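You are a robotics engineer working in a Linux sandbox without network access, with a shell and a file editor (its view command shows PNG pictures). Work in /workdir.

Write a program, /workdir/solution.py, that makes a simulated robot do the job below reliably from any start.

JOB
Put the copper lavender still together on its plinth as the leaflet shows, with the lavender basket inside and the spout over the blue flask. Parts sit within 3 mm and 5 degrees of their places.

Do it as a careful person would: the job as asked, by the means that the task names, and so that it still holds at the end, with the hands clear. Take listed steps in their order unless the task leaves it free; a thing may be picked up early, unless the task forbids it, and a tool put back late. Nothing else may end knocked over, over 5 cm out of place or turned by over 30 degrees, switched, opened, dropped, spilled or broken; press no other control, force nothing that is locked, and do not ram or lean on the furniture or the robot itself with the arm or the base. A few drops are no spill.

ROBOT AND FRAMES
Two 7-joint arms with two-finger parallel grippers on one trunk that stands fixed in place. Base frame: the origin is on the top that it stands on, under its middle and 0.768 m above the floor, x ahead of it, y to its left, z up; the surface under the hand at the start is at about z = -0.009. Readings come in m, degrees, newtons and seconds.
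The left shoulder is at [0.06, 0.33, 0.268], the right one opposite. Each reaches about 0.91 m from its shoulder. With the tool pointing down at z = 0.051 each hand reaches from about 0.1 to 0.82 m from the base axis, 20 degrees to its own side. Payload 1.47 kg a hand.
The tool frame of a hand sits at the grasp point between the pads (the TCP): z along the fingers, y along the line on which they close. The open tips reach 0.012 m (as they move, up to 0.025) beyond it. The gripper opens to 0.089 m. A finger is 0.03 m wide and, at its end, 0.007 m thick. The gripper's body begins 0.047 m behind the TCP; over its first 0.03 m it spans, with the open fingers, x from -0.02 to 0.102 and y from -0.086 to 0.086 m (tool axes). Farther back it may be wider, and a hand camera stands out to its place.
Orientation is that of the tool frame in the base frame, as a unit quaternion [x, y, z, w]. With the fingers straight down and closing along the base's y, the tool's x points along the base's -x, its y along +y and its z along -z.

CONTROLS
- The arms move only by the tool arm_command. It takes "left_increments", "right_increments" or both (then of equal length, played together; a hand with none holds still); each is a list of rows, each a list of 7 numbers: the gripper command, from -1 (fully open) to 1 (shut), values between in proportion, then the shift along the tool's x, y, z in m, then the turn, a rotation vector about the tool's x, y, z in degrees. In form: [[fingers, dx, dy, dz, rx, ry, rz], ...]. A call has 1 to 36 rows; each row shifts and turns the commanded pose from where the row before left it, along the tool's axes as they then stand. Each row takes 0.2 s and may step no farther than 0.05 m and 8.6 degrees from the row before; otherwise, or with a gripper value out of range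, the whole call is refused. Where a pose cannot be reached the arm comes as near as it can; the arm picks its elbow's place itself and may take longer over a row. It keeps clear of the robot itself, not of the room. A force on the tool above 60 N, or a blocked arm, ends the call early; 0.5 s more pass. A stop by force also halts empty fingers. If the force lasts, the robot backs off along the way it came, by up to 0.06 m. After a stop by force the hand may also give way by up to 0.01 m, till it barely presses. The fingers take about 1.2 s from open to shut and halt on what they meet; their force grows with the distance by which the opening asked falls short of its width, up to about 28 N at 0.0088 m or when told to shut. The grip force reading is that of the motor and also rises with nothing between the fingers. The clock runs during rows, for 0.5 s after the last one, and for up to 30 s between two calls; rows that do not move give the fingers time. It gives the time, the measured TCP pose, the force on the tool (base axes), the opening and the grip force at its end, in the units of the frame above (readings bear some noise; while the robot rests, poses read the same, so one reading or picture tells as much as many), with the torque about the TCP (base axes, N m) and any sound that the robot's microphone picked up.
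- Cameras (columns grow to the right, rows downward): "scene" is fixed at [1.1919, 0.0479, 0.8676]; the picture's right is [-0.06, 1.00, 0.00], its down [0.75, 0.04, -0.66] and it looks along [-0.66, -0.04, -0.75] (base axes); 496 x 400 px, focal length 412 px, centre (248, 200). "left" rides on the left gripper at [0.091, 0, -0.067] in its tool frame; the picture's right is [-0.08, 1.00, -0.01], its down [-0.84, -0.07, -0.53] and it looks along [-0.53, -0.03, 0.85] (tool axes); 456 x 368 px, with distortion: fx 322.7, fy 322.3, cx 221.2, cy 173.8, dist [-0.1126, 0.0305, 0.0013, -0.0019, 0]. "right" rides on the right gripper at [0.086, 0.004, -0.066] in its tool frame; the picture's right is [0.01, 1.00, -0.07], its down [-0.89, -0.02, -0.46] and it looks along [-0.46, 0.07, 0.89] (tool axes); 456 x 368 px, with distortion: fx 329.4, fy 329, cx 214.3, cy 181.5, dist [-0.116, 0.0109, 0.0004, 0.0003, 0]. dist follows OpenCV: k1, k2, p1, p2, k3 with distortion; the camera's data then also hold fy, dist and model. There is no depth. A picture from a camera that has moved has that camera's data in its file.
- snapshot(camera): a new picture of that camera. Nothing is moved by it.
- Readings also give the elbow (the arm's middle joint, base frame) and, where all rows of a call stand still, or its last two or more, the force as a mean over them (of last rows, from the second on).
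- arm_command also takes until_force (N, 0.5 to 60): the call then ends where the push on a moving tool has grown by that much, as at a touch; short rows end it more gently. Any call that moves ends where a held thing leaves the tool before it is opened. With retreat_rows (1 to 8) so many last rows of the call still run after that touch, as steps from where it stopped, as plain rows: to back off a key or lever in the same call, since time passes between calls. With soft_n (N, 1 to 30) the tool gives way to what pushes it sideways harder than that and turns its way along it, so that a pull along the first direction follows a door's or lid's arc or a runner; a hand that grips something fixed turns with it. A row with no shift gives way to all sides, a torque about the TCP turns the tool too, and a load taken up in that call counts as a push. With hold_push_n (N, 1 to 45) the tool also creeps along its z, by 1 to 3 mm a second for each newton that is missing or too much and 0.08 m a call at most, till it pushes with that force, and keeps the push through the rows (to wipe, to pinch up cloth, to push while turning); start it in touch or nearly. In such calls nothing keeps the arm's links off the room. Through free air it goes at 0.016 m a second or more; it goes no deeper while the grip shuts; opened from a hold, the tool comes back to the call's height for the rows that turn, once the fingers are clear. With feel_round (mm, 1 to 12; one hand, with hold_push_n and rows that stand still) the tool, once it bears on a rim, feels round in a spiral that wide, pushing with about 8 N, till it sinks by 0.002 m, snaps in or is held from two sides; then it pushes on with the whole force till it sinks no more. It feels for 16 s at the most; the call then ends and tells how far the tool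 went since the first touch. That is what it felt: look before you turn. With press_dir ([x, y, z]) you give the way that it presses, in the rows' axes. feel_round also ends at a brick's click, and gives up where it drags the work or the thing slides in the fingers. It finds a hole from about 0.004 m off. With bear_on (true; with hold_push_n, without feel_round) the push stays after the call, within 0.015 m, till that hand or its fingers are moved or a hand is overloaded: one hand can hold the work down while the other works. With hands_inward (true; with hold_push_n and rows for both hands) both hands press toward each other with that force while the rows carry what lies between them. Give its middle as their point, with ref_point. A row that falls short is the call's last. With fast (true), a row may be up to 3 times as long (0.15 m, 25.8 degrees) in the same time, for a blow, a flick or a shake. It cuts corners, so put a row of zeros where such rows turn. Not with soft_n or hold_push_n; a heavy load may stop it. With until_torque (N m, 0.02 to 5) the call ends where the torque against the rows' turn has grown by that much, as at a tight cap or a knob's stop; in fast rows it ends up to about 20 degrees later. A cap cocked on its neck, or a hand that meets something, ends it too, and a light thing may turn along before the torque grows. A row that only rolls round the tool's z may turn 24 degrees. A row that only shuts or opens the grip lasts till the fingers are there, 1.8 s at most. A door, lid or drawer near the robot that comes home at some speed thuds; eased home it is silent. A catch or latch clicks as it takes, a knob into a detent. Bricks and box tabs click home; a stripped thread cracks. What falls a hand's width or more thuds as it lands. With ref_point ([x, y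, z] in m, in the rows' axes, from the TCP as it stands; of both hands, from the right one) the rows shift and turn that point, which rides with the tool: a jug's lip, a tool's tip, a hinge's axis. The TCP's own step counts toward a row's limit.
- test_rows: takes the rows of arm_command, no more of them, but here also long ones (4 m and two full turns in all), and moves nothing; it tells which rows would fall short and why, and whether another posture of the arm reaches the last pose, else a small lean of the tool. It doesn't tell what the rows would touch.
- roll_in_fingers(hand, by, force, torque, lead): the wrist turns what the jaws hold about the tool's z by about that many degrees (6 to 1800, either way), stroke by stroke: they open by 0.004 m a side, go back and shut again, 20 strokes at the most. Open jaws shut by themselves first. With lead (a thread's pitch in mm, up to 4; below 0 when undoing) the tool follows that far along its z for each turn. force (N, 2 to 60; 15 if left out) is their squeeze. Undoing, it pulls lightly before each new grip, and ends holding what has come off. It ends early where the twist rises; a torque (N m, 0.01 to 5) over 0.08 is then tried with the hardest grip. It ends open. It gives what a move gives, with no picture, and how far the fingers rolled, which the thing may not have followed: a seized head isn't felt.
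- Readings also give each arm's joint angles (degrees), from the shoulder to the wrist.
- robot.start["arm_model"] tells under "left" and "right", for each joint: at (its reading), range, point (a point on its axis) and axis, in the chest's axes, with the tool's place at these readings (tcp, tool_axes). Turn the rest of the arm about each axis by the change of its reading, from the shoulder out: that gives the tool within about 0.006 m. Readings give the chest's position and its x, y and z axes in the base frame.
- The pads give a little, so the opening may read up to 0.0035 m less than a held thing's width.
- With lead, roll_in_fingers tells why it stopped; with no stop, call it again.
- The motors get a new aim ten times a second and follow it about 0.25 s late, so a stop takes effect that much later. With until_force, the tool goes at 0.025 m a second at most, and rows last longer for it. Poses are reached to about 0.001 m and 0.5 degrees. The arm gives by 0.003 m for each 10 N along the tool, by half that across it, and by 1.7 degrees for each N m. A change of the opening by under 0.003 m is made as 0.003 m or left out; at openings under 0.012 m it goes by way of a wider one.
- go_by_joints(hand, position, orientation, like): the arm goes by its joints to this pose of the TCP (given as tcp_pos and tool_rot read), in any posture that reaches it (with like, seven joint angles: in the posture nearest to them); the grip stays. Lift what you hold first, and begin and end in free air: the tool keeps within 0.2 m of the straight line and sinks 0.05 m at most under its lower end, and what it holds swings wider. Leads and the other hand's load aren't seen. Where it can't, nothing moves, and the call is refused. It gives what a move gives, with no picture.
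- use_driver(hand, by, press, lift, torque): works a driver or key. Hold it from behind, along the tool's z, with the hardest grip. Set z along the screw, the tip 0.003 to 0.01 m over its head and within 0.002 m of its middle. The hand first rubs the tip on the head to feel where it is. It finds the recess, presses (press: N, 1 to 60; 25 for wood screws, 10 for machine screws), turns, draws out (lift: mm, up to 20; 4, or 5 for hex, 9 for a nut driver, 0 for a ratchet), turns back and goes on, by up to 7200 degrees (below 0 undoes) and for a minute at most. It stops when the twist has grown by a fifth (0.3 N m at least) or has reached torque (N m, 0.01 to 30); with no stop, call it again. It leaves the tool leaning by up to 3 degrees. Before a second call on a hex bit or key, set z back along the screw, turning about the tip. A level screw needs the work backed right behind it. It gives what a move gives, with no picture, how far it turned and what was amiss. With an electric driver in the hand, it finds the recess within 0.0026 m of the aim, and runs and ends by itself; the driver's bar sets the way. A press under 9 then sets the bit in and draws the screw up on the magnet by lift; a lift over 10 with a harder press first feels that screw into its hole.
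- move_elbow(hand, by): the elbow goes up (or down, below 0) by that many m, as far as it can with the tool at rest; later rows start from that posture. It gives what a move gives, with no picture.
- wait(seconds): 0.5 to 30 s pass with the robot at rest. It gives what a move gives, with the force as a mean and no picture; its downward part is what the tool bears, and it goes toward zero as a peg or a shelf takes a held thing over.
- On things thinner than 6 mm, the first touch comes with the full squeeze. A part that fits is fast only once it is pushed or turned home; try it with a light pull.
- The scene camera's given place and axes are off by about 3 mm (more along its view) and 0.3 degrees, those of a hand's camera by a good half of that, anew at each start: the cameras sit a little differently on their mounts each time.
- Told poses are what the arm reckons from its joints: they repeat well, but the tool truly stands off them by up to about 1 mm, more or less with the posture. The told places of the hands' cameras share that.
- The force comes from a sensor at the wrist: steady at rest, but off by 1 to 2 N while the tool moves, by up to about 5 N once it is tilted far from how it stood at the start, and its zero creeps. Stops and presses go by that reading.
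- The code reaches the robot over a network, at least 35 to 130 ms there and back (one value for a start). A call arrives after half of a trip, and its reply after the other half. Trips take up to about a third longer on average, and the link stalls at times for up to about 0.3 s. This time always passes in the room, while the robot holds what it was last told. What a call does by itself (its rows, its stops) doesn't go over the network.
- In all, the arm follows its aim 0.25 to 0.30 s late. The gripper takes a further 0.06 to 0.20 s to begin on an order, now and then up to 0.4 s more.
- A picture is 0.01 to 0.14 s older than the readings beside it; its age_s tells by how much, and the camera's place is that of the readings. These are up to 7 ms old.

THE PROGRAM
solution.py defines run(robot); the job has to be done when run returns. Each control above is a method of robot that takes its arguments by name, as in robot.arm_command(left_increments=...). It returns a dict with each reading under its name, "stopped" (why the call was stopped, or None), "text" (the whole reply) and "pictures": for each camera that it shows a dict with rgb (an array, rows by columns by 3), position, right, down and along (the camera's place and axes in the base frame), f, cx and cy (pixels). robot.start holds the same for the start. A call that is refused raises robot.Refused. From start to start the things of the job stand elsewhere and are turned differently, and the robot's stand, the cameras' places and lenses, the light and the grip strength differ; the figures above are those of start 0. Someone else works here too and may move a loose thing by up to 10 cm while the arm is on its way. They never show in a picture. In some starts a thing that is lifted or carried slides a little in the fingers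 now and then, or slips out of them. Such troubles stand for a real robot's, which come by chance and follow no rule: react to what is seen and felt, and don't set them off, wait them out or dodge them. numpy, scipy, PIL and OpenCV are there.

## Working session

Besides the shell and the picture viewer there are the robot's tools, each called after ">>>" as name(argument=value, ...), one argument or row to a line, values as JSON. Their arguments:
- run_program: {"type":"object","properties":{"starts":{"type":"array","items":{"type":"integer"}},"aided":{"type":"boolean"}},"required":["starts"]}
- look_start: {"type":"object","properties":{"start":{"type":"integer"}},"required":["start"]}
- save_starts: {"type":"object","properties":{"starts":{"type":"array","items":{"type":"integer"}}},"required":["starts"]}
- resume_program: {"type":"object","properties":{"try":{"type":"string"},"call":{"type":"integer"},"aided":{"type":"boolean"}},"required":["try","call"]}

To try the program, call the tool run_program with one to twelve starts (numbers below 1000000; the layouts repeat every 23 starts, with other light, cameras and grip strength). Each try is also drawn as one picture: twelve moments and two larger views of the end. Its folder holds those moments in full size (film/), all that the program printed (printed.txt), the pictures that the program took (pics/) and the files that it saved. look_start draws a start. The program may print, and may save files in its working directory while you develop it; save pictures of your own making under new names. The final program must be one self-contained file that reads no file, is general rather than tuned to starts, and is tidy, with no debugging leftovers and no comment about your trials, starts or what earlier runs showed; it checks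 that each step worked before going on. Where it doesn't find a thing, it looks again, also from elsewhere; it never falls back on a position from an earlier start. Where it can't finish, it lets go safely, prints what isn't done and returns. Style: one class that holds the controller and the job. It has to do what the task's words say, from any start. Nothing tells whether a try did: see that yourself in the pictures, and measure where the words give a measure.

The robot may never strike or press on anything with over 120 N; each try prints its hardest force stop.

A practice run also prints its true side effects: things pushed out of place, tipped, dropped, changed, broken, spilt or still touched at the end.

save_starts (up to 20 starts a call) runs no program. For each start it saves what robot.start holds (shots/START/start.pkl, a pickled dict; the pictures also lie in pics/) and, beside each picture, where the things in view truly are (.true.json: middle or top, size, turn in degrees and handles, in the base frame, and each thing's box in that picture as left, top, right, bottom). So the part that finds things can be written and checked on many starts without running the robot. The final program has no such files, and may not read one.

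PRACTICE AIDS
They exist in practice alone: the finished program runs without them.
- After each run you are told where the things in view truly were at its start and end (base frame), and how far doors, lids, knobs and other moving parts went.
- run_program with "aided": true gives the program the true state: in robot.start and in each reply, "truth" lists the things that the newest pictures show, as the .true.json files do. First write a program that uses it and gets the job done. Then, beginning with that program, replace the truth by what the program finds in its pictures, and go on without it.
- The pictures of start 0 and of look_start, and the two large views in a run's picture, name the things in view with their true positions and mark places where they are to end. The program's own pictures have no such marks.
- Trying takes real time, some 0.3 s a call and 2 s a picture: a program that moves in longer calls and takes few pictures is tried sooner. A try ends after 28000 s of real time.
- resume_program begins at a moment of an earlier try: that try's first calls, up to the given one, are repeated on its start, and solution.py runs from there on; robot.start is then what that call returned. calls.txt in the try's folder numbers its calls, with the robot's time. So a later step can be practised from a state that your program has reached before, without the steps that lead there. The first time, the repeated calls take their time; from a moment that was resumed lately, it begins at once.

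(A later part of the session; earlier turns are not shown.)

>>> run_program(
  starts=[12],
  aided=true,
)

```text
start 12: the program crashed; ended at 325 s after 225 calls; force stops 0; side effects: none; picture: runs/008_start12/film.png
truly, at the start (base frame, m): spirit burner middle [0.651, 0.189, 0.022], turned 142.0 degrees; iron fire ring middle [0.418, -0.263, 0.031], turned -51.0 degrees; copper boiler middle [0.398, 0.309, 0.043], turned -130.0 degrees; copper column middle [0.693, -0.294, 0.037], turned 2.0 degrees; lavender basket middle [0.678, 0.348, 0.037], turned -101.0 degrees; onion dome middle [0.665, -0.396, 0.043], turned -11.0 degrees; blue essence flask middle [0.689, -0.205, 0.029], turned 70.0 degrees; cooling pot middle [0.522, -0.441, 0.04], turned -20.0 degrees; cooling coil middle [0.463, 0.215, 0.061], turned -56.0 degrees; swan neck pipe middle [0.644, 0.004, 0.058], turned 92.0 degrees; still plinth middle [0.492, -0.031, 0.049], turned 92.0 degrees; leaflet middle [0.239, 0.242, 0.127], turned 91.0 degrees; still parts board middle [0.54, -0.029, 0.032], turned 92.0 degrees
truly, at the end (base frame, m): iron fire ring middle [0.496, -0.122, 0.048], turned 15.0 degrees; copper boiler middle [0.496, -0.122, 0.101], turned -170.0 degrees; copper column middle [0.496, -0.123, 0.158], turned 32.0 degrees; lavender basket middle [0.678, 0.348, 0.037], turned -101.0 degrees; onion dome middle [0.665, -0.396, 0.043], turned -11.0 degrees; blue essence flask middle [0.689, -0.205, 0.029], turned 70.0 degrees; cooling pot middle [0.522, -0.441, 0.04], turned -20.0 degrees; cooling coil middle [0.463, 0.215, 0.061], turned -56.0 degrees; swan neck pipe middle [0.644, 0.004, 0.058], turned 92.0 degrees; still parts board middle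 [0.54, -0.029, 0.032], turned 92.0 degrees; still plinth middle [0.492, -0.031, 0.049], turned 92.0 degrees; leaflet middle [0.239, 0.242, 0.127], turned 91.0 degrees
truly, parts that move: brown carton back wall turns from 90 (shut) to 0 (open) degrees: 178 at the start, 178 to 178 on the way, 178 at the end; brown carton back bottom flap turns from 90 (shut) to 0 (open) degrees: 0 at the start, 0 to 0 on the way, 0 at the end
3.62] [-1.8   2.    0.5   0.1  -0.01 -0.1 ]
[205s v36 cpu0.2] inspect:fire ring err [-0.59  0.63  3.08] tilt 2.7/0 off [2.09 1.64 2.92] tilt 2.7 yaw -75.1
[218s v38 cpu0.2] inspect:boiler err [0.14 0.49 0.92] tilt 0.6/0 at [398.2  309.83   8.28] tilt 0.6
[218s v38 cpu0.3] choose_grasp:boiler cost 0.0 left lean 0 w 55.6
[232s v41 cpu0.1] see_held:boiler err [2.04 0.41 1.87] tilt 1.1/0 grip [ 1.49  0.1  77.87] [59.87  0.89  0.37]
[232s v41 cpu0.2] pick:boiler w 55.6
[239s v41 cpu0.0] go_by_joints:left [45.7 34.9  0.8 78.6 -0.8 67.3  4.1]
[240s v42 cpu0.1] see_held:boiler err [ 1.88 -1.06  1.45] tilt 0.4/2 grip [ 1.24 -0.41 79.58] [59.88  0.71  0.06]
   short by [ 0.16 -0.85  0.36] [ 0.4   0.    1.1  -0.01  0.05  0.  ]
[257s v46 cpu0.3] inspect:boiler err [-0.53 -1.    2.03] tilt 1.4/0 off [-1.4   2.38  1.25] tilt 1.4 yaw 105.0
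[264s v46 cpu0.0] go_by_joints:left [-35.2 -27.1  -0.6 111.   -0.4  96.   -0.9]
[269s v46 cpu0.0] go_by_joints:right [  3.6  15.8  -0.5 114.   -2.7  25.4   5.7]
[274s v48 cpu0.3] inspect:column err [ 0.76 -1.42  3.7 ] tilt 0.4/0 at [ 693.67 -295.23   10.89] tilt 0.4
[274s v48 cpu0.3] choose_grasp:column cost 0.0 right lean 0 w 56.0
[288s v51 cpu0.1] see_held:column err [-0.31 -0.54  0.58] tilt 1.0/0 grip [ 0.31  1.12 56.22] [179.81   1.31   0.54]
[288s v51 cpu0.2] pick:column w 55.6
[293s v52 cpu0.1] see_held:column err [ 0.64 -0.86  0.44] tilt 0.6/1 grip [ 0.71  1.44 55.86] [179.79   1.28   0.86]
   short by [0.58 0.02 1.95] [-0.3   0.1   1.6  -0.04 -0.03  0.01]
[310s v56 cpu0.2] inspect:column err [ 0.15 -0.18  2.83] tilt 0.4/0 off [-0.2   0.07  4.24] tilt 0.4 yaw -60.1
[314s v56 cpu0.0] go_by_joints:right [-35.2 -26.9  -0.6 110.8  -0.4  96.2  -0.8]
[324s v57 cpu0.0] go_by_joints:left [ 15.6  20.6  -3.7 105.9 -23.4  49.7 -93. ]
[325s v58 cpu0.3] inspect:basket err [ 0.39 -1.58  0.94] tilt 2.0/0 at [677.9  345.48   7.69] tilt 2.0
[325s v58 cpu2.4] choose_grasp:basket cost inf
   MISHAP [''] no grasp
Traceback (most recent call last):
  File "solution.py", line 1085, in run
    StillBuilder(robot).build()
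    ~~~~~~~~~~~~~~~~~~~~~~~~~^^
  File "solution.py", line 1079, in build
    self.install(name)
    ~~~~~~~~~~~~^^^^^^
  File "solution.py", line 1044, in install
    raise Mishap('no grasp')
<run_path>.Mishap: no grasp
```

```bash
cd /workdir; head -32 runs/008_start12/printed.txt | cut -c1-170
```

```text
[5s v0 cpu0.0] go_by_joints:left [-35.2 -27.2  -0.7 111.   -0.3  96.   -0.7]
[10s v1 cpu0.0] go_by_joints:right [-35.2 -27.1  -0.6 110.9  -0.4  96.1  -0.6]
[32s v7 cpu0.0] go_by_joints:right [ 39.8  24.3   1.4  91.5  -0.8  64.2 -38.7]
[62s v13 cpu0.0] go_by_joints:left [ 57.6  29.9  -0.5  86.8 -16.   65.9 -76. ]
[86s v16 cpu0.0] go_by_joints:left [-35.1 -27.2  -0.7 111.1  -0.3  95.9  -0.9]
[86s v16 cpu2.9] survey: err [0.37 0.07 1.85] tilt 0.0/0 dyaw 0.3 scale [99.26 92.56] fix [array([-2.12, -0.36,  0.13]), array([-0.52, -0.44, -3.1 ])]
[99s v17 cpu0.0] go_by_joints:left [  21.3   22.    -1.8  100.7   -4.3   55.1 -117.9]
[100s v18 cpu0.2] inspect:burner err [ 0.66 -0.82  1.9 ] tilt 0.2/0 at [651.71 188.22   7.84] tilt 0.2
[100s v18 cpu1.8] choose_grasp:burner cost 5.4 left lean 0 w 47.4
[118s v21 cpu0.1] see_held:burner err [1.42 0.4  4.02] tilt 0.5/0 grip [ 0.48 -0.31 25.54] [-44.89  -0.58   0.13]
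[118s v21 cpu0.2] pick:burner w 47.2
[129s v22 cpu0.1] see_held:burner err [ 1.76 -0.73  4.99] tilt 0.5/1 grip [ 1.45 -0.67 24.79] [-44.89  -0.41  -0.3 ]
   short by [1.03 0.41 3.78] [ 1.9  -0.5   0.3   0.06 -0.05  0.02]
[146s v26 cpu0.2] inspect:burner err [-0.9  -0.7   3.72] tilt 1.0/0 off [0.45 1.68 2.91] tilt 1.0 yaw 15.2
[153s v26 cpu0.0] go_by_joints:left [-35.9 -27.   -0.2 110.8  -0.1  96.1  -1.2]
[159s v26 cpu0.0] go_by_joints:right [ -2.8 -26.5   0.6 155.2  33.   43.9 -84.7]
[165s v28 cpu0.2] inspect:fire ring err [ 0.34 -1.14  1.98] tilt 2.4/0 at [ 417.51 -264.73    8.56] tilt 2.4
[165s v28 cpu2.0] choose_grasp:fire ring cost 0.7 right lean 0 w 5.9
[181s v31 cpu0.1] see_held:fire ring err [ 2.11 -0.48  2.97] tilt 1.2/1 grip [  2.02 -42.89  47.13] [119.79   1.17  -0.58]
[181s v31 cpu0.2] pick:fire ring w 6.0
[186s v32 cpu0.1] see_held:fire ring err [0.34 1.92 2.75] tilt 1.4/1 grip [  2.11 -42.37  47.27] [119.79   0.12   0.59]
   short by [-0.36  1.43  3.62] [-1.8   2.    0.5   0.1  -0.01 -0.1 ]
[205s v36 cpu0.2] inspect:fire ring err [-0.59  0.63  3.08] tilt 2.7/0 off [2.09 1.64 2.92] tilt 2.7 yaw -75.1
[218s v38 cpu0.2] inspect:boiler err [0.14 0.49 0.92] tilt 0.6/0 at [398.2  309.83   8.28] tilt 0.6
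[218s v38 cpu0.3] choose_grasp:boiler cost 0.0 left lean 0 w 55.6
[232s v41 cpu0.1] see_held:boiler err [2.04 0.41 1.87] tilt 1.1/0 grip [ 1.49  0.1  77.87] [59.87  0.89  0.37]
[232s v41 cpu0.2] pick:boiler w 55.6
[239s v41 cpu0.0] go_by_joints:left [45.7 34.9  0.8 78.6 -0.8 67.3  4.1]
[240s v42 cpu0.1] see_held:boiler err [ 1.88 -1.06  1.45] tilt 0.4/2 grip [ 1.24 -0.41 79.58] [59.88  0.71  0.06]
   short by [ 0.16 -0.85  0.36] [ 0.4   0.    1.1  -0.01  0.05  0.  ]
[257s v46 cpu0.3] inspect:boiler err [-0.53 -1.    2.03] tilt 1.4/0 off [-1.4   2.38  1.25] tilt 1.4 yaw 105.0
[264s v46 cpu0.0] go_by_joints:left [-35.2 -27.1  -0.6 111.   -0.4  96.   -0.9]
```

View /workdir/runs/008_start12/film.png

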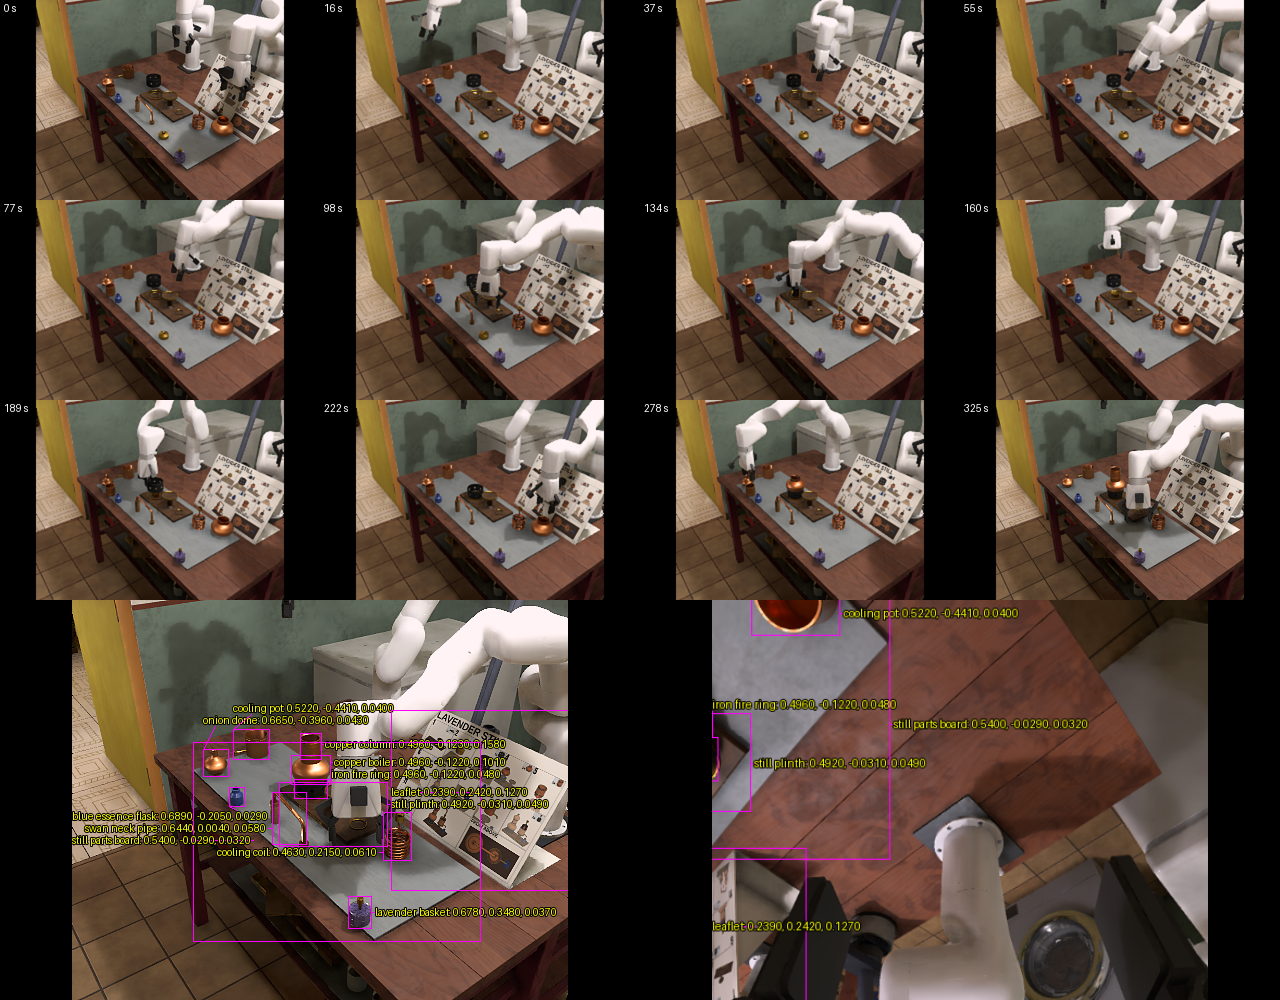

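```bash
cd /workdir && ls -la . src dev runs && cat src/00_head.py src/10_shapes.py src/20_pictures.py
```

```text
.:
total 96
drwxr-xr-x  9 agent agent  4096 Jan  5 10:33 .
drwxr-xr-x 22 root  root   4096 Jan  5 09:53 ..
drwxr-xr-x  2 agent agent  4096 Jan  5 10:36 dev
drwxr-xr-x  2 agent agent  4096 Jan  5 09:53 pics
drwxr-xr-x  8 agent agent  4096 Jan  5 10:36 runs
drwxr-xr-x 42 agent agent  4096 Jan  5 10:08 shots
-rw-r--r--  1 agent agent 55762 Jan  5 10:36 solution.py
drwxr-xr-x  2 agent agent  4096 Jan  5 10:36 src
drwxr-xr-x  3 agent agent  4096 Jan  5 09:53 start0
drwxr-xr-x  2 agent agent  4096 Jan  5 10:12 v

dev:
total 40
drwxr-xr-x 2 agent agent 4096 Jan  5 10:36 .
drwxr-xr-x 9 agent agent 4096 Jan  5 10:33 ..
-rw-r--r-- 1 agent agent  223 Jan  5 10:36 aid.py
-rw-r--r-- 1 agent agent 4319 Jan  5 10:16 base.py
-rw-r--r-- 1 agent agent  263 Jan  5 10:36 build.py
-rw-r--r-- 1 agent agent 3406 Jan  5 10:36 hooks.py
-rw-r--r-- 1 agent agent  866 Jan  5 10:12 mont.py
-rw-r--r-- 1 agent agent 3635 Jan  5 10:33 tune.py
-rw-r--r-- 1 agent agent 2615 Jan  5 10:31 util.py

runs:
total 32
drwxr-xr-x 8 agent agent 4096 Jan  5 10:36 .
drwxr-xr-x 9 agent agent 4096 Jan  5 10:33 ..
drwxr-xr-x 3 agent agent 4096 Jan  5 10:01 002_start1
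drwxr-xr-x 4 agent agent 4096 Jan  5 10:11 004_start8
drwxr-xr-x 4 agent agent 4096 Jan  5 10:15 005_start15
drwxr-xr-x 4 agent agent 4096 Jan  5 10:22 006_start15
drwxr-xr-x 4 agent agent 4096 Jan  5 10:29 007_start12
drwxr-xr-x 4 agent agent 4096 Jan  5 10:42 008_start12

src:
total 72
drwxr-xr-x 2 agent agent  4096 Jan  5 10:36 .
drwxr-xr-x 9 agent agent  4096 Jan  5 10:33 ..
-rw-r--r-- 1 agent agent  2183 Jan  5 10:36 00_head.py
-rw-r--r-- 1 agent agent 13158 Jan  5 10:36 10_shapes.py
-rw-r--r-- 1 agent agent  3202 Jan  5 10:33 20_pictures.py
-rw-r--r-- 1 agent agent  4941 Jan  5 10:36 30_arm.py
-rw-r--r-- 1 agent agent 15852 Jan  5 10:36 40_class.py
-rw-r--r-- 1 agent agent  7438 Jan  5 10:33 41_seeing.py
-rw-r--r-- 1 agent agent  5359 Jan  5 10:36 45_job.py
"""Builds the copper lavender still on its plinth with a two-armed robot.

Every part has a small geometric model. Its pose is found by laying the model's
outline on the edges in the camera pictures; grasps and paths are planned against
those poses, and each part is seated by touch and then checked by eye.
"""
from functools import cache
from types import SimpleNamespace

import cv2
import numpy as np
from scipy.interpolate import CubicSpline
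from scipy.spatial import cKDTree
from scipy.spatial.transform import Rotation

HANDS = ("left", "right")
UP = np.array([0.0, 0.0, 1.0])
MM = 0.001


# ---------------------------------------------------------------- poses

def unit(v):
    return v / np.maximum(np.linalg.norm(v, axis=-1, keepdims=True), 1e-12)


def frame(place=(0, 0, 0), axes=None):
    """A pose as a 4 x 4 matrix."""
    pose = np.eye(4)
    pose[:3, 3] = place
    if axes is not None:
        pose[:3, :3] = axes
    return pose


def turn(axis, degrees):
    return frame(axes=Rotation.from_euler(axis, degrees, degrees=True).as_matrix())


def turn_about(pivot, rotvec):
    axes = Rotation.from_rotvec(rotvec).as_matrix()
    return frame(pivot - axes @ pivot, axes)


def inverse(pose):
    return np.linalg.inv(pose)


def moved(pose, points):
    return np.asarray(points) @ pose[:3, :3].T + pose[:3, 3]


def tilt_of(pose):
    return np.degrees(np.arccos(np.clip(pose[2, 2], -1, 1)))


def yaw_of(pose):
    return np.degrees(np.arctan2(pose[1, 0], pose[0, 0]))


def angle_between(a, b):
    cosine = (np.sum(a[:3, :3] * b[:3, :3]) - 1) / 2
    return np.degrees(np.arccos(np.clip(cosine, -1, 1)))


def grid(*axes):
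    return np.stack(np.meshgrid(*axes, indexing="ij"), -1).reshape(-1, len(axes))


def along_line(a, b, step):
    """Points spread evenly between a and b, about a step apart."""
    count = max(1, round(np.linalg.norm(b - a) / step))
    return a + (np.arange(count)[:, None] + 0.5) / count * (b - a)


def doubt_of(level, rise, tilt, yaw):
    """A pose's covariance from its spread in mm (level, rise) and degrees (tilt, yaw)."""
    return np.diag(np.r_[np.array([level, level, rise]) * MM, np.radians([tilt, tilt, yaw])] ** 2)


# ---------------------------------------------------------------- shapes
# In mm at nominal size, with the origin under the middle of the foot.

def lathe(paint, profile, at=(0, 0)):
    """A turned piece; its closed (radius, height) profile runs anticlockwise."""
    profile = np.array(profile, float)
    radius, top = profile.max(0)
    solid = np.zeros((int(top * 4) + 4, int(radius * 4) + 4), np.uint8)
    cv2.fillPoly(solid, [np.int32(profile * 4)], 1)
    at = np.array([*at, 0.0])
    return SimpleNamespace(kind="lathe", paint=paint, profile=profile, at=at, solid=solid > 0,
                           low=at + [-radius, -radius, profile[:, 1].min()],
                           high=at + [radius, radius, top])


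def tube(paint, radius, path):
    return SimpleNamespace(kind="tube", paint=paint, radius=radius, path=np.array(path, float))


def box(paint, low, high):
    return SimpleNamespace(kind="box", paint=paint, low=np.array(low, float),
                           high=np.array(high, float))


def sleeve(paint, inner, outer, foot, top, at=(0, 0)):
    return lathe(paint, [(inner, foot), (outer, foot), (outer, top), (inner, top)], at)


def curve(*knots):
    """A smooth run of points through the knots."""
    length = np.r_[0, np.cumsum(np.linalg.norm(np.diff(knots, axis=0), axis=1))]
    between = np.interp(np.arange(0, len(knots) - 0.9, 0.5), np.arange(len(knots)), length)
    return list(CubicSpline(length, knots)(between))


FIRE_X, STAND_X, FLASK_X = -92.8, 44.1, 122.0
DECK_Z, STAND_Z = 15.5, 85.0
PIPE_HALF = 68.45
BOARD = box("slate", (-430.8, -210.6, -11.7), (430.8, 114.8, 0))
PIPE_REST = (28.8, -153.1, 3.7)
PEGS = [(PIPE_REST[0] + side * PIPE_HALF, PIPE_REST[1]) for side in (-1, 1)]
LEAFLET_LEAN = 28.0

SHAPES = {
    "station": [
        BOARD,
        box("wood", (-158, -67, 0), (158, 67, DECK_Z)),
        sleeve("brass", 25.2, 27.9, DECK_Z, DECK_Z + 3.5, (FIRE_X, 0)),
        sleeve("brass", 47.8, 51.9, DECK_Z, DECK_Z + 3.5, (FIRE_X, 0)),
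        sleeve("brass", 20.5, 23.4, DECK_Z, DECK_Z + 3.5, (FLASK_X, 0)),
        sleeve("brass", 37.6, 41.0, STAND_Z, 89.6, (STAND_X, 0)),
        lathe("wood", [(0, DECK_Z), (14, DECK_Z), (14, 72), (41, 80), (41, STAND_Z),
                       (0, STAND_Z)], (STAND_X, 0)),
        sleeve("wood", 7.0, 12.5, 0, 67.2, PEGS[0]),
        sleeve("wood", 7.0, 12.5, 0, 15.0, PEGS[1])],
    "leaflet": [box("paper", (-210, 0, 0), (210, 2, 299))],
    "burner": [
        lathe("brass", [(0, 0), (23.9, 0), (23.9, 17.5), (7.5, 25), (7.5, 30.5), (0, 30.5)]),
        sleeve("paper", 0, 3, 30.5, 34.7)],
    "fire ring": [sleeve("iron", 40.6, 46.5, 0, 52.8)],
    "boiler": [
        lathe("copper", [(0, 0), (39, 0), (39, 7),
                         *curve((46, 7), (51.5, 17), (53.6, 29), (50, 42), (41, 53), (28.2, 60.5)),
                         (28.2, 77), (25.2, 77), (25.2, 60), (49, 30), (36, 3), (0, 3)])],
    "column": [
        lathe("copper", [(0, 0), (23.9, 0), (23.9, 11.5), (28.2, 11.5), (28.2, 64.4),
                         (25.2, 64.4), (25.2, 12.5), (0, 12.5)])],
    "basket": [
        sleeve("lavender", 0, 22.8, 0, 32.5),
        lathe("brass", [(0, 32.5), (2.7, 32.5), (2.7, 50), (6.7, 50), (6.7, 64), (5, 65.4),
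                        (0, 65.4)])],
    "dome": [
        lathe("copper", [(0, 0), (23.9, 0), (23.9, 11.5),
                         *curve((28.2, 11.5), (34, 20), (36.3, 29), (32.5, 40), (21, 51), (13.5, 60),
                                (10.9, 64)),
                         (10.9, 77), (8, 77), (6.6, 74), (6.6, 64), (0, 64)])],
    "flask": [
        lathe("blue", [(0, 0), (19.1, 0), (19.1, 27), (11, 37), (11.7, 48.1), (8, 48.1),
                       (8, 20), (0, 20)])],
    "cooling pot": [
        lathe("copper", [(0, 0), (36.4, 0), (36.4, 72.1), (33.3, 72.1), (33.3, 3), (0, 3)]),
        tube("brass", 3, [(37, 0, 19), (71, 0, 16.5), (76, 0, 14), (77.9, 0, 10), (77.9, 0, 4)])],
    "coil": [
        sleeve("copper", 25, 31, 0, 53),
        tube("copper", 2.9, [(26, 8, 56), (0, 0, 68), (0, 0, 97)]),
        lathe("brass", [(0, 97), (10.9, 97), (10.9, 115.4), (8.5, 115.4), (6.6, 112),
                        (6.6, 102), (0, 102)])],
    "pipe": [
        tube("copper", 5.3, [(-PIPE_HALF, 0, 52),
                             *curve((-PIPE_HALF, 0, 80), (-63, 0, 92), (-49, 0, 96.6)),
                             *curve((55, 0, 75), (65, 0, 69), (PIPE_HALF, 0, 58)),
                             (PIPE_HALF, 0, 0)])],
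}


def profile_sides(piece):
    """Start, end and outward normal of each side of a lathe's profile."""
    start, end = piece.profile, np.roll(piece.profile, -1, 0)
    return start, end, unit(end - start)[:, ::-1] * [1, -1]


def swept(pairs, angles):
    """(radius, height) pairs carried round the z axis."""
    radius, height = np.asarray(pairs, float).T
    return np.stack(np.broadcast_arrays(radius * np.cos(angles), radius * np.sin(angles), height), -1)


def round_angles(radius, step):
    return np.linspace(0, 2 * np.pi, max(6, round(2 * np.pi * radius / step)), endpoint=False)


def lathe_outline(piece, eye, step):
    eye = eye - piece.at
    reach, bearing = max(np.hypot(*eye[:2]), 1e-6), np.arctan2(eye[1], eye[0])
    starts, ends, normals = profile_sides(piece)
    for start, end, normal, before in zip(starts, ends, normals, np.roll(normals, 1, 0)):
        if start[0] > 0:
            angles = round_angles(start[0], step)
            across, rise = reach * np.cos(angles - bearing) - start[0], eye[2] - start[1]
            faces = [side[0] * across + side[1] * rise > 0 for side in (before, normal)]
            angles = angles[faces[0] | faces[1] if before @ normal < 0.85 else faces[0] ^ faces[1]]
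            yield (swept(start, angles) + piece.at, swept((1, 0), angles + np.pi / 2),
                   swept(unit(before + normal), angles))
        if abs(normal[0]) > 1e-3:
            cosine = (start[0] - normal[1] * (eye[2] - start[1]) / normal[0]) / reach
            if abs(cosine) < 1:
                for angle in bearing + np.arccos(cosine) * np.array([-1, 1]):
                    yield (swept(along_line(start, end, step), angle) + piece.at,
                           swept(unit(end - start), angle), swept(normal, angle))


def tube_outline(piece, eye, step):
    for a, b in zip(piece.path, piece.path[1:]):
        sideways = unit(np.cross(b - a, eye - a))
        for out in (sideways, -sideways):
            yield along_line(a, b, step) + piece.radius * out, unit(b - a), out


def box_outline(piece, eye, step):
    middle, half = (piece.low + piece.high) / 2, (piece.high - piece.low) / 2
    for axis, way in enumerate(np.eye(3)):
        for signs in grid((-1, 1), (-1, 1)):
            out = np.insert(signs, axis, 0)
            if np.any(out * (eye - middle) > half):
                edge = middle + out * half
                yield along_line(edge - way * half, edge + way * half, 2 * step), way, unit(out)


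def outline(pieces, eye, step):
    """Points, tangents and outward normals of the edges that may show from the eye."""
    tracers = {"lathe": lathe_outline, "tube": tube_outline, "box": box_outline}
    runs = [np.broadcast_arrays(*run) for piece in pieces
            for run in tracers[piece.kind](piece, eye, step)]
    return [np.vstack(column) for column in zip(*runs)]


def piece_skin(piece, step):
    if piece.kind == "lathe":
        for start, end, normal in zip(*profile_sides(piece)):
            for pair in along_line(start, end, step) if start[0] + end[0] > 0 else ():
                angles = round_angles(pair[0], step)
                yield swept(pair, angles) + piece.at, swept(normal, angles)
    elif piece.kind == "tube":
        for a, b in zip(piece.path, piece.path[1:]):
            across = np.linalg.svd((b - a)[None])[2][1:]
            for out in swept((1, 0), round_angles(piece.radius, step))[:, :2] @ across:
                yield along_line(a, b, step) + piece.radius * out, out
    else:
        ticks = [np.linspace(a, b, int((b - a) / step / 2) + 2) for a, b in zip(piece.low, piece.high)]
        for axis, way in enumerate(np.eye(3)):
            for end, out in ((0, -way), (-1, way)):
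                yield grid(*ticks[:axis], ticks[axis][[end]], *ticks[axis + 1:]), out


def skin(pieces, step):
    """Points all over the pieces, with their normals and paints."""
    runs = [(*np.broadcast_arrays(*run), np.full(len(run[0]), piece.paint))
            for piece in pieces for run in piece_skin(piece, step)]
    return [np.concatenate(column) for column in zip(*runs)]


SKINS = {name: skin(pieces, 4.0) for name, pieces in SHAPES.items()}
HEIGHT = {name: points[:, 2].max() for name, (points, _, _) in SKINS.items()}


def ray_span(low, high, points, rays):
    """How far along each ray it enters and leaves a box; it misses where enter > leave."""
    rays = np.where(np.abs(rays) < 1e-9, 1e-9, rays)
    a, b = (low - points) / rays, (high - points) / rays
    return np.minimum(a, b).max(-1).clip(0), np.maximum(a, b).min(-1)


def hidden_by(pieces, points, eye):
    """Which points the pieces hide from the eye. Thin tubes hide nothing."""
    rays = unit(eye - points)
    hidden = np.zeros(len(points), bool)
    for piece in pieces:
        if piece.kind == "tube":
            continue
        top = piece.high - (3 * UP if piece.kind == "box" else 0)
        enter, leave = ray_span(piece.low, top, points, rays)
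        hit = np.flatnonzero((enter < leave) & ~hidden)
        if piece.kind == "lathe" and len(hit):
            far = np.linspace(enter[hit], leave[hit], int((leave - enter)[hit].max() / 1.5) + 2)
            x, y, z = (points[hit, k] - piece.at[k] + far * rays[hit, k] for k in range(3))
            column = np.minimum(np.hypot(x, y) * 4, piece.solid.shape[1] - 1)
            hit = hit[piece.solid[(z * 4).astype(int), column.astype(int)].any(0)]
        hidden[hit] = True
    return hidden


def finger_tip(opening):
    """How far the finger tips reach beyond the TCP; they swing on 55 mm links."""
    return np.sqrt(0.055 ** 2 - (opening / 2 - 0.009) ** 2) - 0.030


def hand_boxes(opening):
    """Low and high corners, in the tool frame, of boxes that enclose a hand."""
    tip, pad = finger_tip(opening), opening / 2
    boxes = [((-0.024, -0.058, -0.077), (0.024, 0.058, -0.047)),
             ((-0.042, -0.058, -0.170), (0.042, 0.058, -0.077)),
             ((0.0, -0.030, -0.120), (0.120, 0.030, -0.050))]
    for thickness, back, front in ((0.007, tip - 0.009, tip), (0.012, tip - 0.04, tip - 0.009),
                                   (0.028, tip - 0.055, tip - 0.04), (0.05, -0.08, tip - 0.055)):
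        outer = min(pad + thickness, 0.086)
        boxes += [((-0.0155, pad, back), (0.0155, outer, front)),
                  ((-0.0155, -outer, back), (0.0155, -pad, front))]
    return np.array(boxes)


@cache
def hand_skin(opening_mm):
    """Points on a hand in its tool frame, closest together on the fingers."""
    steps = (6, 8, 8, 2, 2, 3, 3, 5, 5, 6, 6)
    return MM * np.vstack([skin([box("hand", *corners / MM)], step)[0]
                           for corners, step in zip(hand_boxes(opening_mm * MM), steps)])


# ---------------------------------------------------------------- the job's data

def grip(width, height, depth, floor, lean, cost=0.0, spare=24, at=(0, 0), yaws=None):
    """A family of grasps, in the part's nominal mm.

    The pads close on that width at that height, depth back from their tips, which stay above
    floor. The hand may lean by so many degrees about its closing line and comes in with spare
    more than the width. A round part is taken from any side, at is then turned along.
    """
    return SimpleNamespace(width=width, height=height, depth=depth, floor=floor, lean=lean,
                           cost=cost, spare=spare, at=at, yaws=yaws)


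def part(place, on, sink, grips, keyed=False):
    """Where a part belongs (x, z), what it rests on, how deep its seat is and how to take it."""
    return SimpleNamespace(place=(place[0], 0, place[1]), on=on, sink=sink, grips=grips, keyed=keyed)


BOILER_Z = DECK_Z + 52.8 - 7
COLUMN_Z = BOILER_Z + 77 - 11.5
DOME_Z = COLUMN_Z + 64.4 - 11.5

# In the leaflet's order.
PARTS = {
    "burner": part((FIRE_X, DECK_Z), "station", 4, [grip(47.8, 12, 7, 5.5, 20)]),
    "fire ring": part((FIRE_X, DECK_Z), "station", 4, [grip(5.9, 40, 14, 22, 40, at=(0, 43.5))]),
    "boiler": part((FIRE_X, BOILER_Z), "fire ring", 7, [grip(56, 69, 7, 61.5, 25)]),
    "column": part((FIRE_X, COLUMN_Z), "boiler", 12, [grip(56.4, 48, 14, 20, 50)]),
    "basket": part((FIRE_X, COLUMN_Z + 12.5), "column", 52, [grip(13.4, 57, 7, 40, 30)]),
    "dome": part((FIRE_X, DOME_Z), "column", 14, [grip(21.8, 70, 6, 63.5, 25)]),
    "flask": part((FLASK_X, DECK_Z), "station", 4, [grip(38.2, 19, 9, 6, 50)]),
    "cooling pot": part((STAND_X, STAND_Z), "station", 5, [grip(72.7, 56, 14, 28, 50)], keyed=True),
    "coil": part((STAND_X, STAND_Z + 3), "cooling pot", 69, [grip(21.8, 107, 9, 80, 30)], keyed=True),
    "pipe": part((FIRE_X + PIPE_HALF, STAND_Z + 3 + 102), "coil", 14,
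                 [grip(10.6, 86, 10, 60, 30, yaws=(0, 180))], keyed=True),
}


# ---------------------------------------------------------------- pictures

def project(view, points):
    """Array coordinates (column, row) of points of the base frame in a view."""
    local = moved(inverse(view.pose), points)
    depth = np.maximum(local[..., 2], 1e-3)
    x, y = local[..., 0] / depth, local[..., 1] / depth
    k1, k2, p1, p2, k3 = view.dist
    r = np.minimum(x * x + y * y, 2.0)
    gain = 1 + r * (k1 + r * (k2 + r * k3))
    bent = np.stack([x * gain + 2 * p1 * x * y + p2 * (r + 2 * x * x),
                     y * gain + 2 * p2 * x * y + p1 * (r + 2 * y * y)], -1)
    return np.where(r[..., None] < 2.0, bent * view.focal + view.centre, -1e3)


def in_frame(view, pixels, margin=3):
    return np.all((pixels > margin) & (pixels < view.size - 1 - margin), -1)


def sample(image, pixels, how=cv2.INTER_LINEAR):
    """The image's values at any array of pixels; zero outside of it."""
    flat = pixels.reshape(-1, 2).astype(np.float32)
    sheet = np.resize(flat, (len(flat) // 1024 + 1, 1024, 2))
    values = cv2.remap(image, sheet, None, how).reshape(-1, *image.shape[2:])
    return values[:len(flat)].reshape(*pixels.shape[:-1], *image.shape[2:])


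def log_colours(rgb):
    """Redness, blueness and brightness on a log scale, where light and shade only add."""
    smooth = cv2.GaussianBlur(np.asarray(rgb, np.float32), (0, 0), 0.7)
    red, green, blue = np.log(smooth + 10).transpose(2, 0, 1)
    return np.dstack([red - green, blue - green, (red + green + blue) / 3])


def edge_field(rgb):
    """The squared colour gradient, with its angle doubled so that its sign drops out."""
    smooth = cv2.GaussianBlur(np.asarray(rgb, np.float32), (0, 0), 0.7)
    grey = smooth.mean(2)
    level = cv2.GaussianBlur(grey, (0, 0), 6)[..., None] + 25
    toned = smooth - 0.65 * grey[..., None]
    dx, dy = (cv2.Scharr(toned, -1, *order) / 32 / level for order in ((1, 0), (0, 1)))
    return np.dstack([(dx * dx - dy * dy).sum(2), (2 * dx * dy).sum(2)]) / CLEAR_EDGE ** 2


def doubled(normals):
    x, y = normals[..., 0], normals[..., 1]
    return np.stack([x * x - y * y, 2 * x * y], -1)


def nearest_edges(view, pixels, normals, spread):
    """For outline pixels: the offset along the normal to the likely edge, and the trust in it."""
    step = max(0.5, spread / 5)
    half = int((2.5 * spread + 1) / step)
    offsets = np.arange(-half, half + 1) * step
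    line = pixels[:, None] + offsets[:, None] * normals[:, None]
    side = normals[:, None, ::-1] * [1, -1]
    field = sum(sample(view.edges, line + k * side, cv2.INTER_CUBIC) for k in (-1, 0, 1)) / 3
    strength = np.sqrt(np.maximum((field * doubled(normals)[:, None]).sum(2), 0))
    before, here, after = strength[:, :-2], strength[:, 1:-1], strength[:, 2:]
    peak = (here > before) & (here >= after)
    bend = np.where(peak, 2 * here - before - after, 1)
    where = offsets[1:-1] + step * peak * (after - before) / (2 * bend)
    weight = peak * here ** 3 / (1 + here ** 2) * np.exp(-0.5 * (where / spread) ** 2)
    total = weight.sum(1)
    offset = (weight * where).sum(1) / (total + 1e-9)
    return offset, total / (total + 0.5) / (1 + (offset / spread / 1.5) ** 4)


CLEAR_EDGE = 0.02
```

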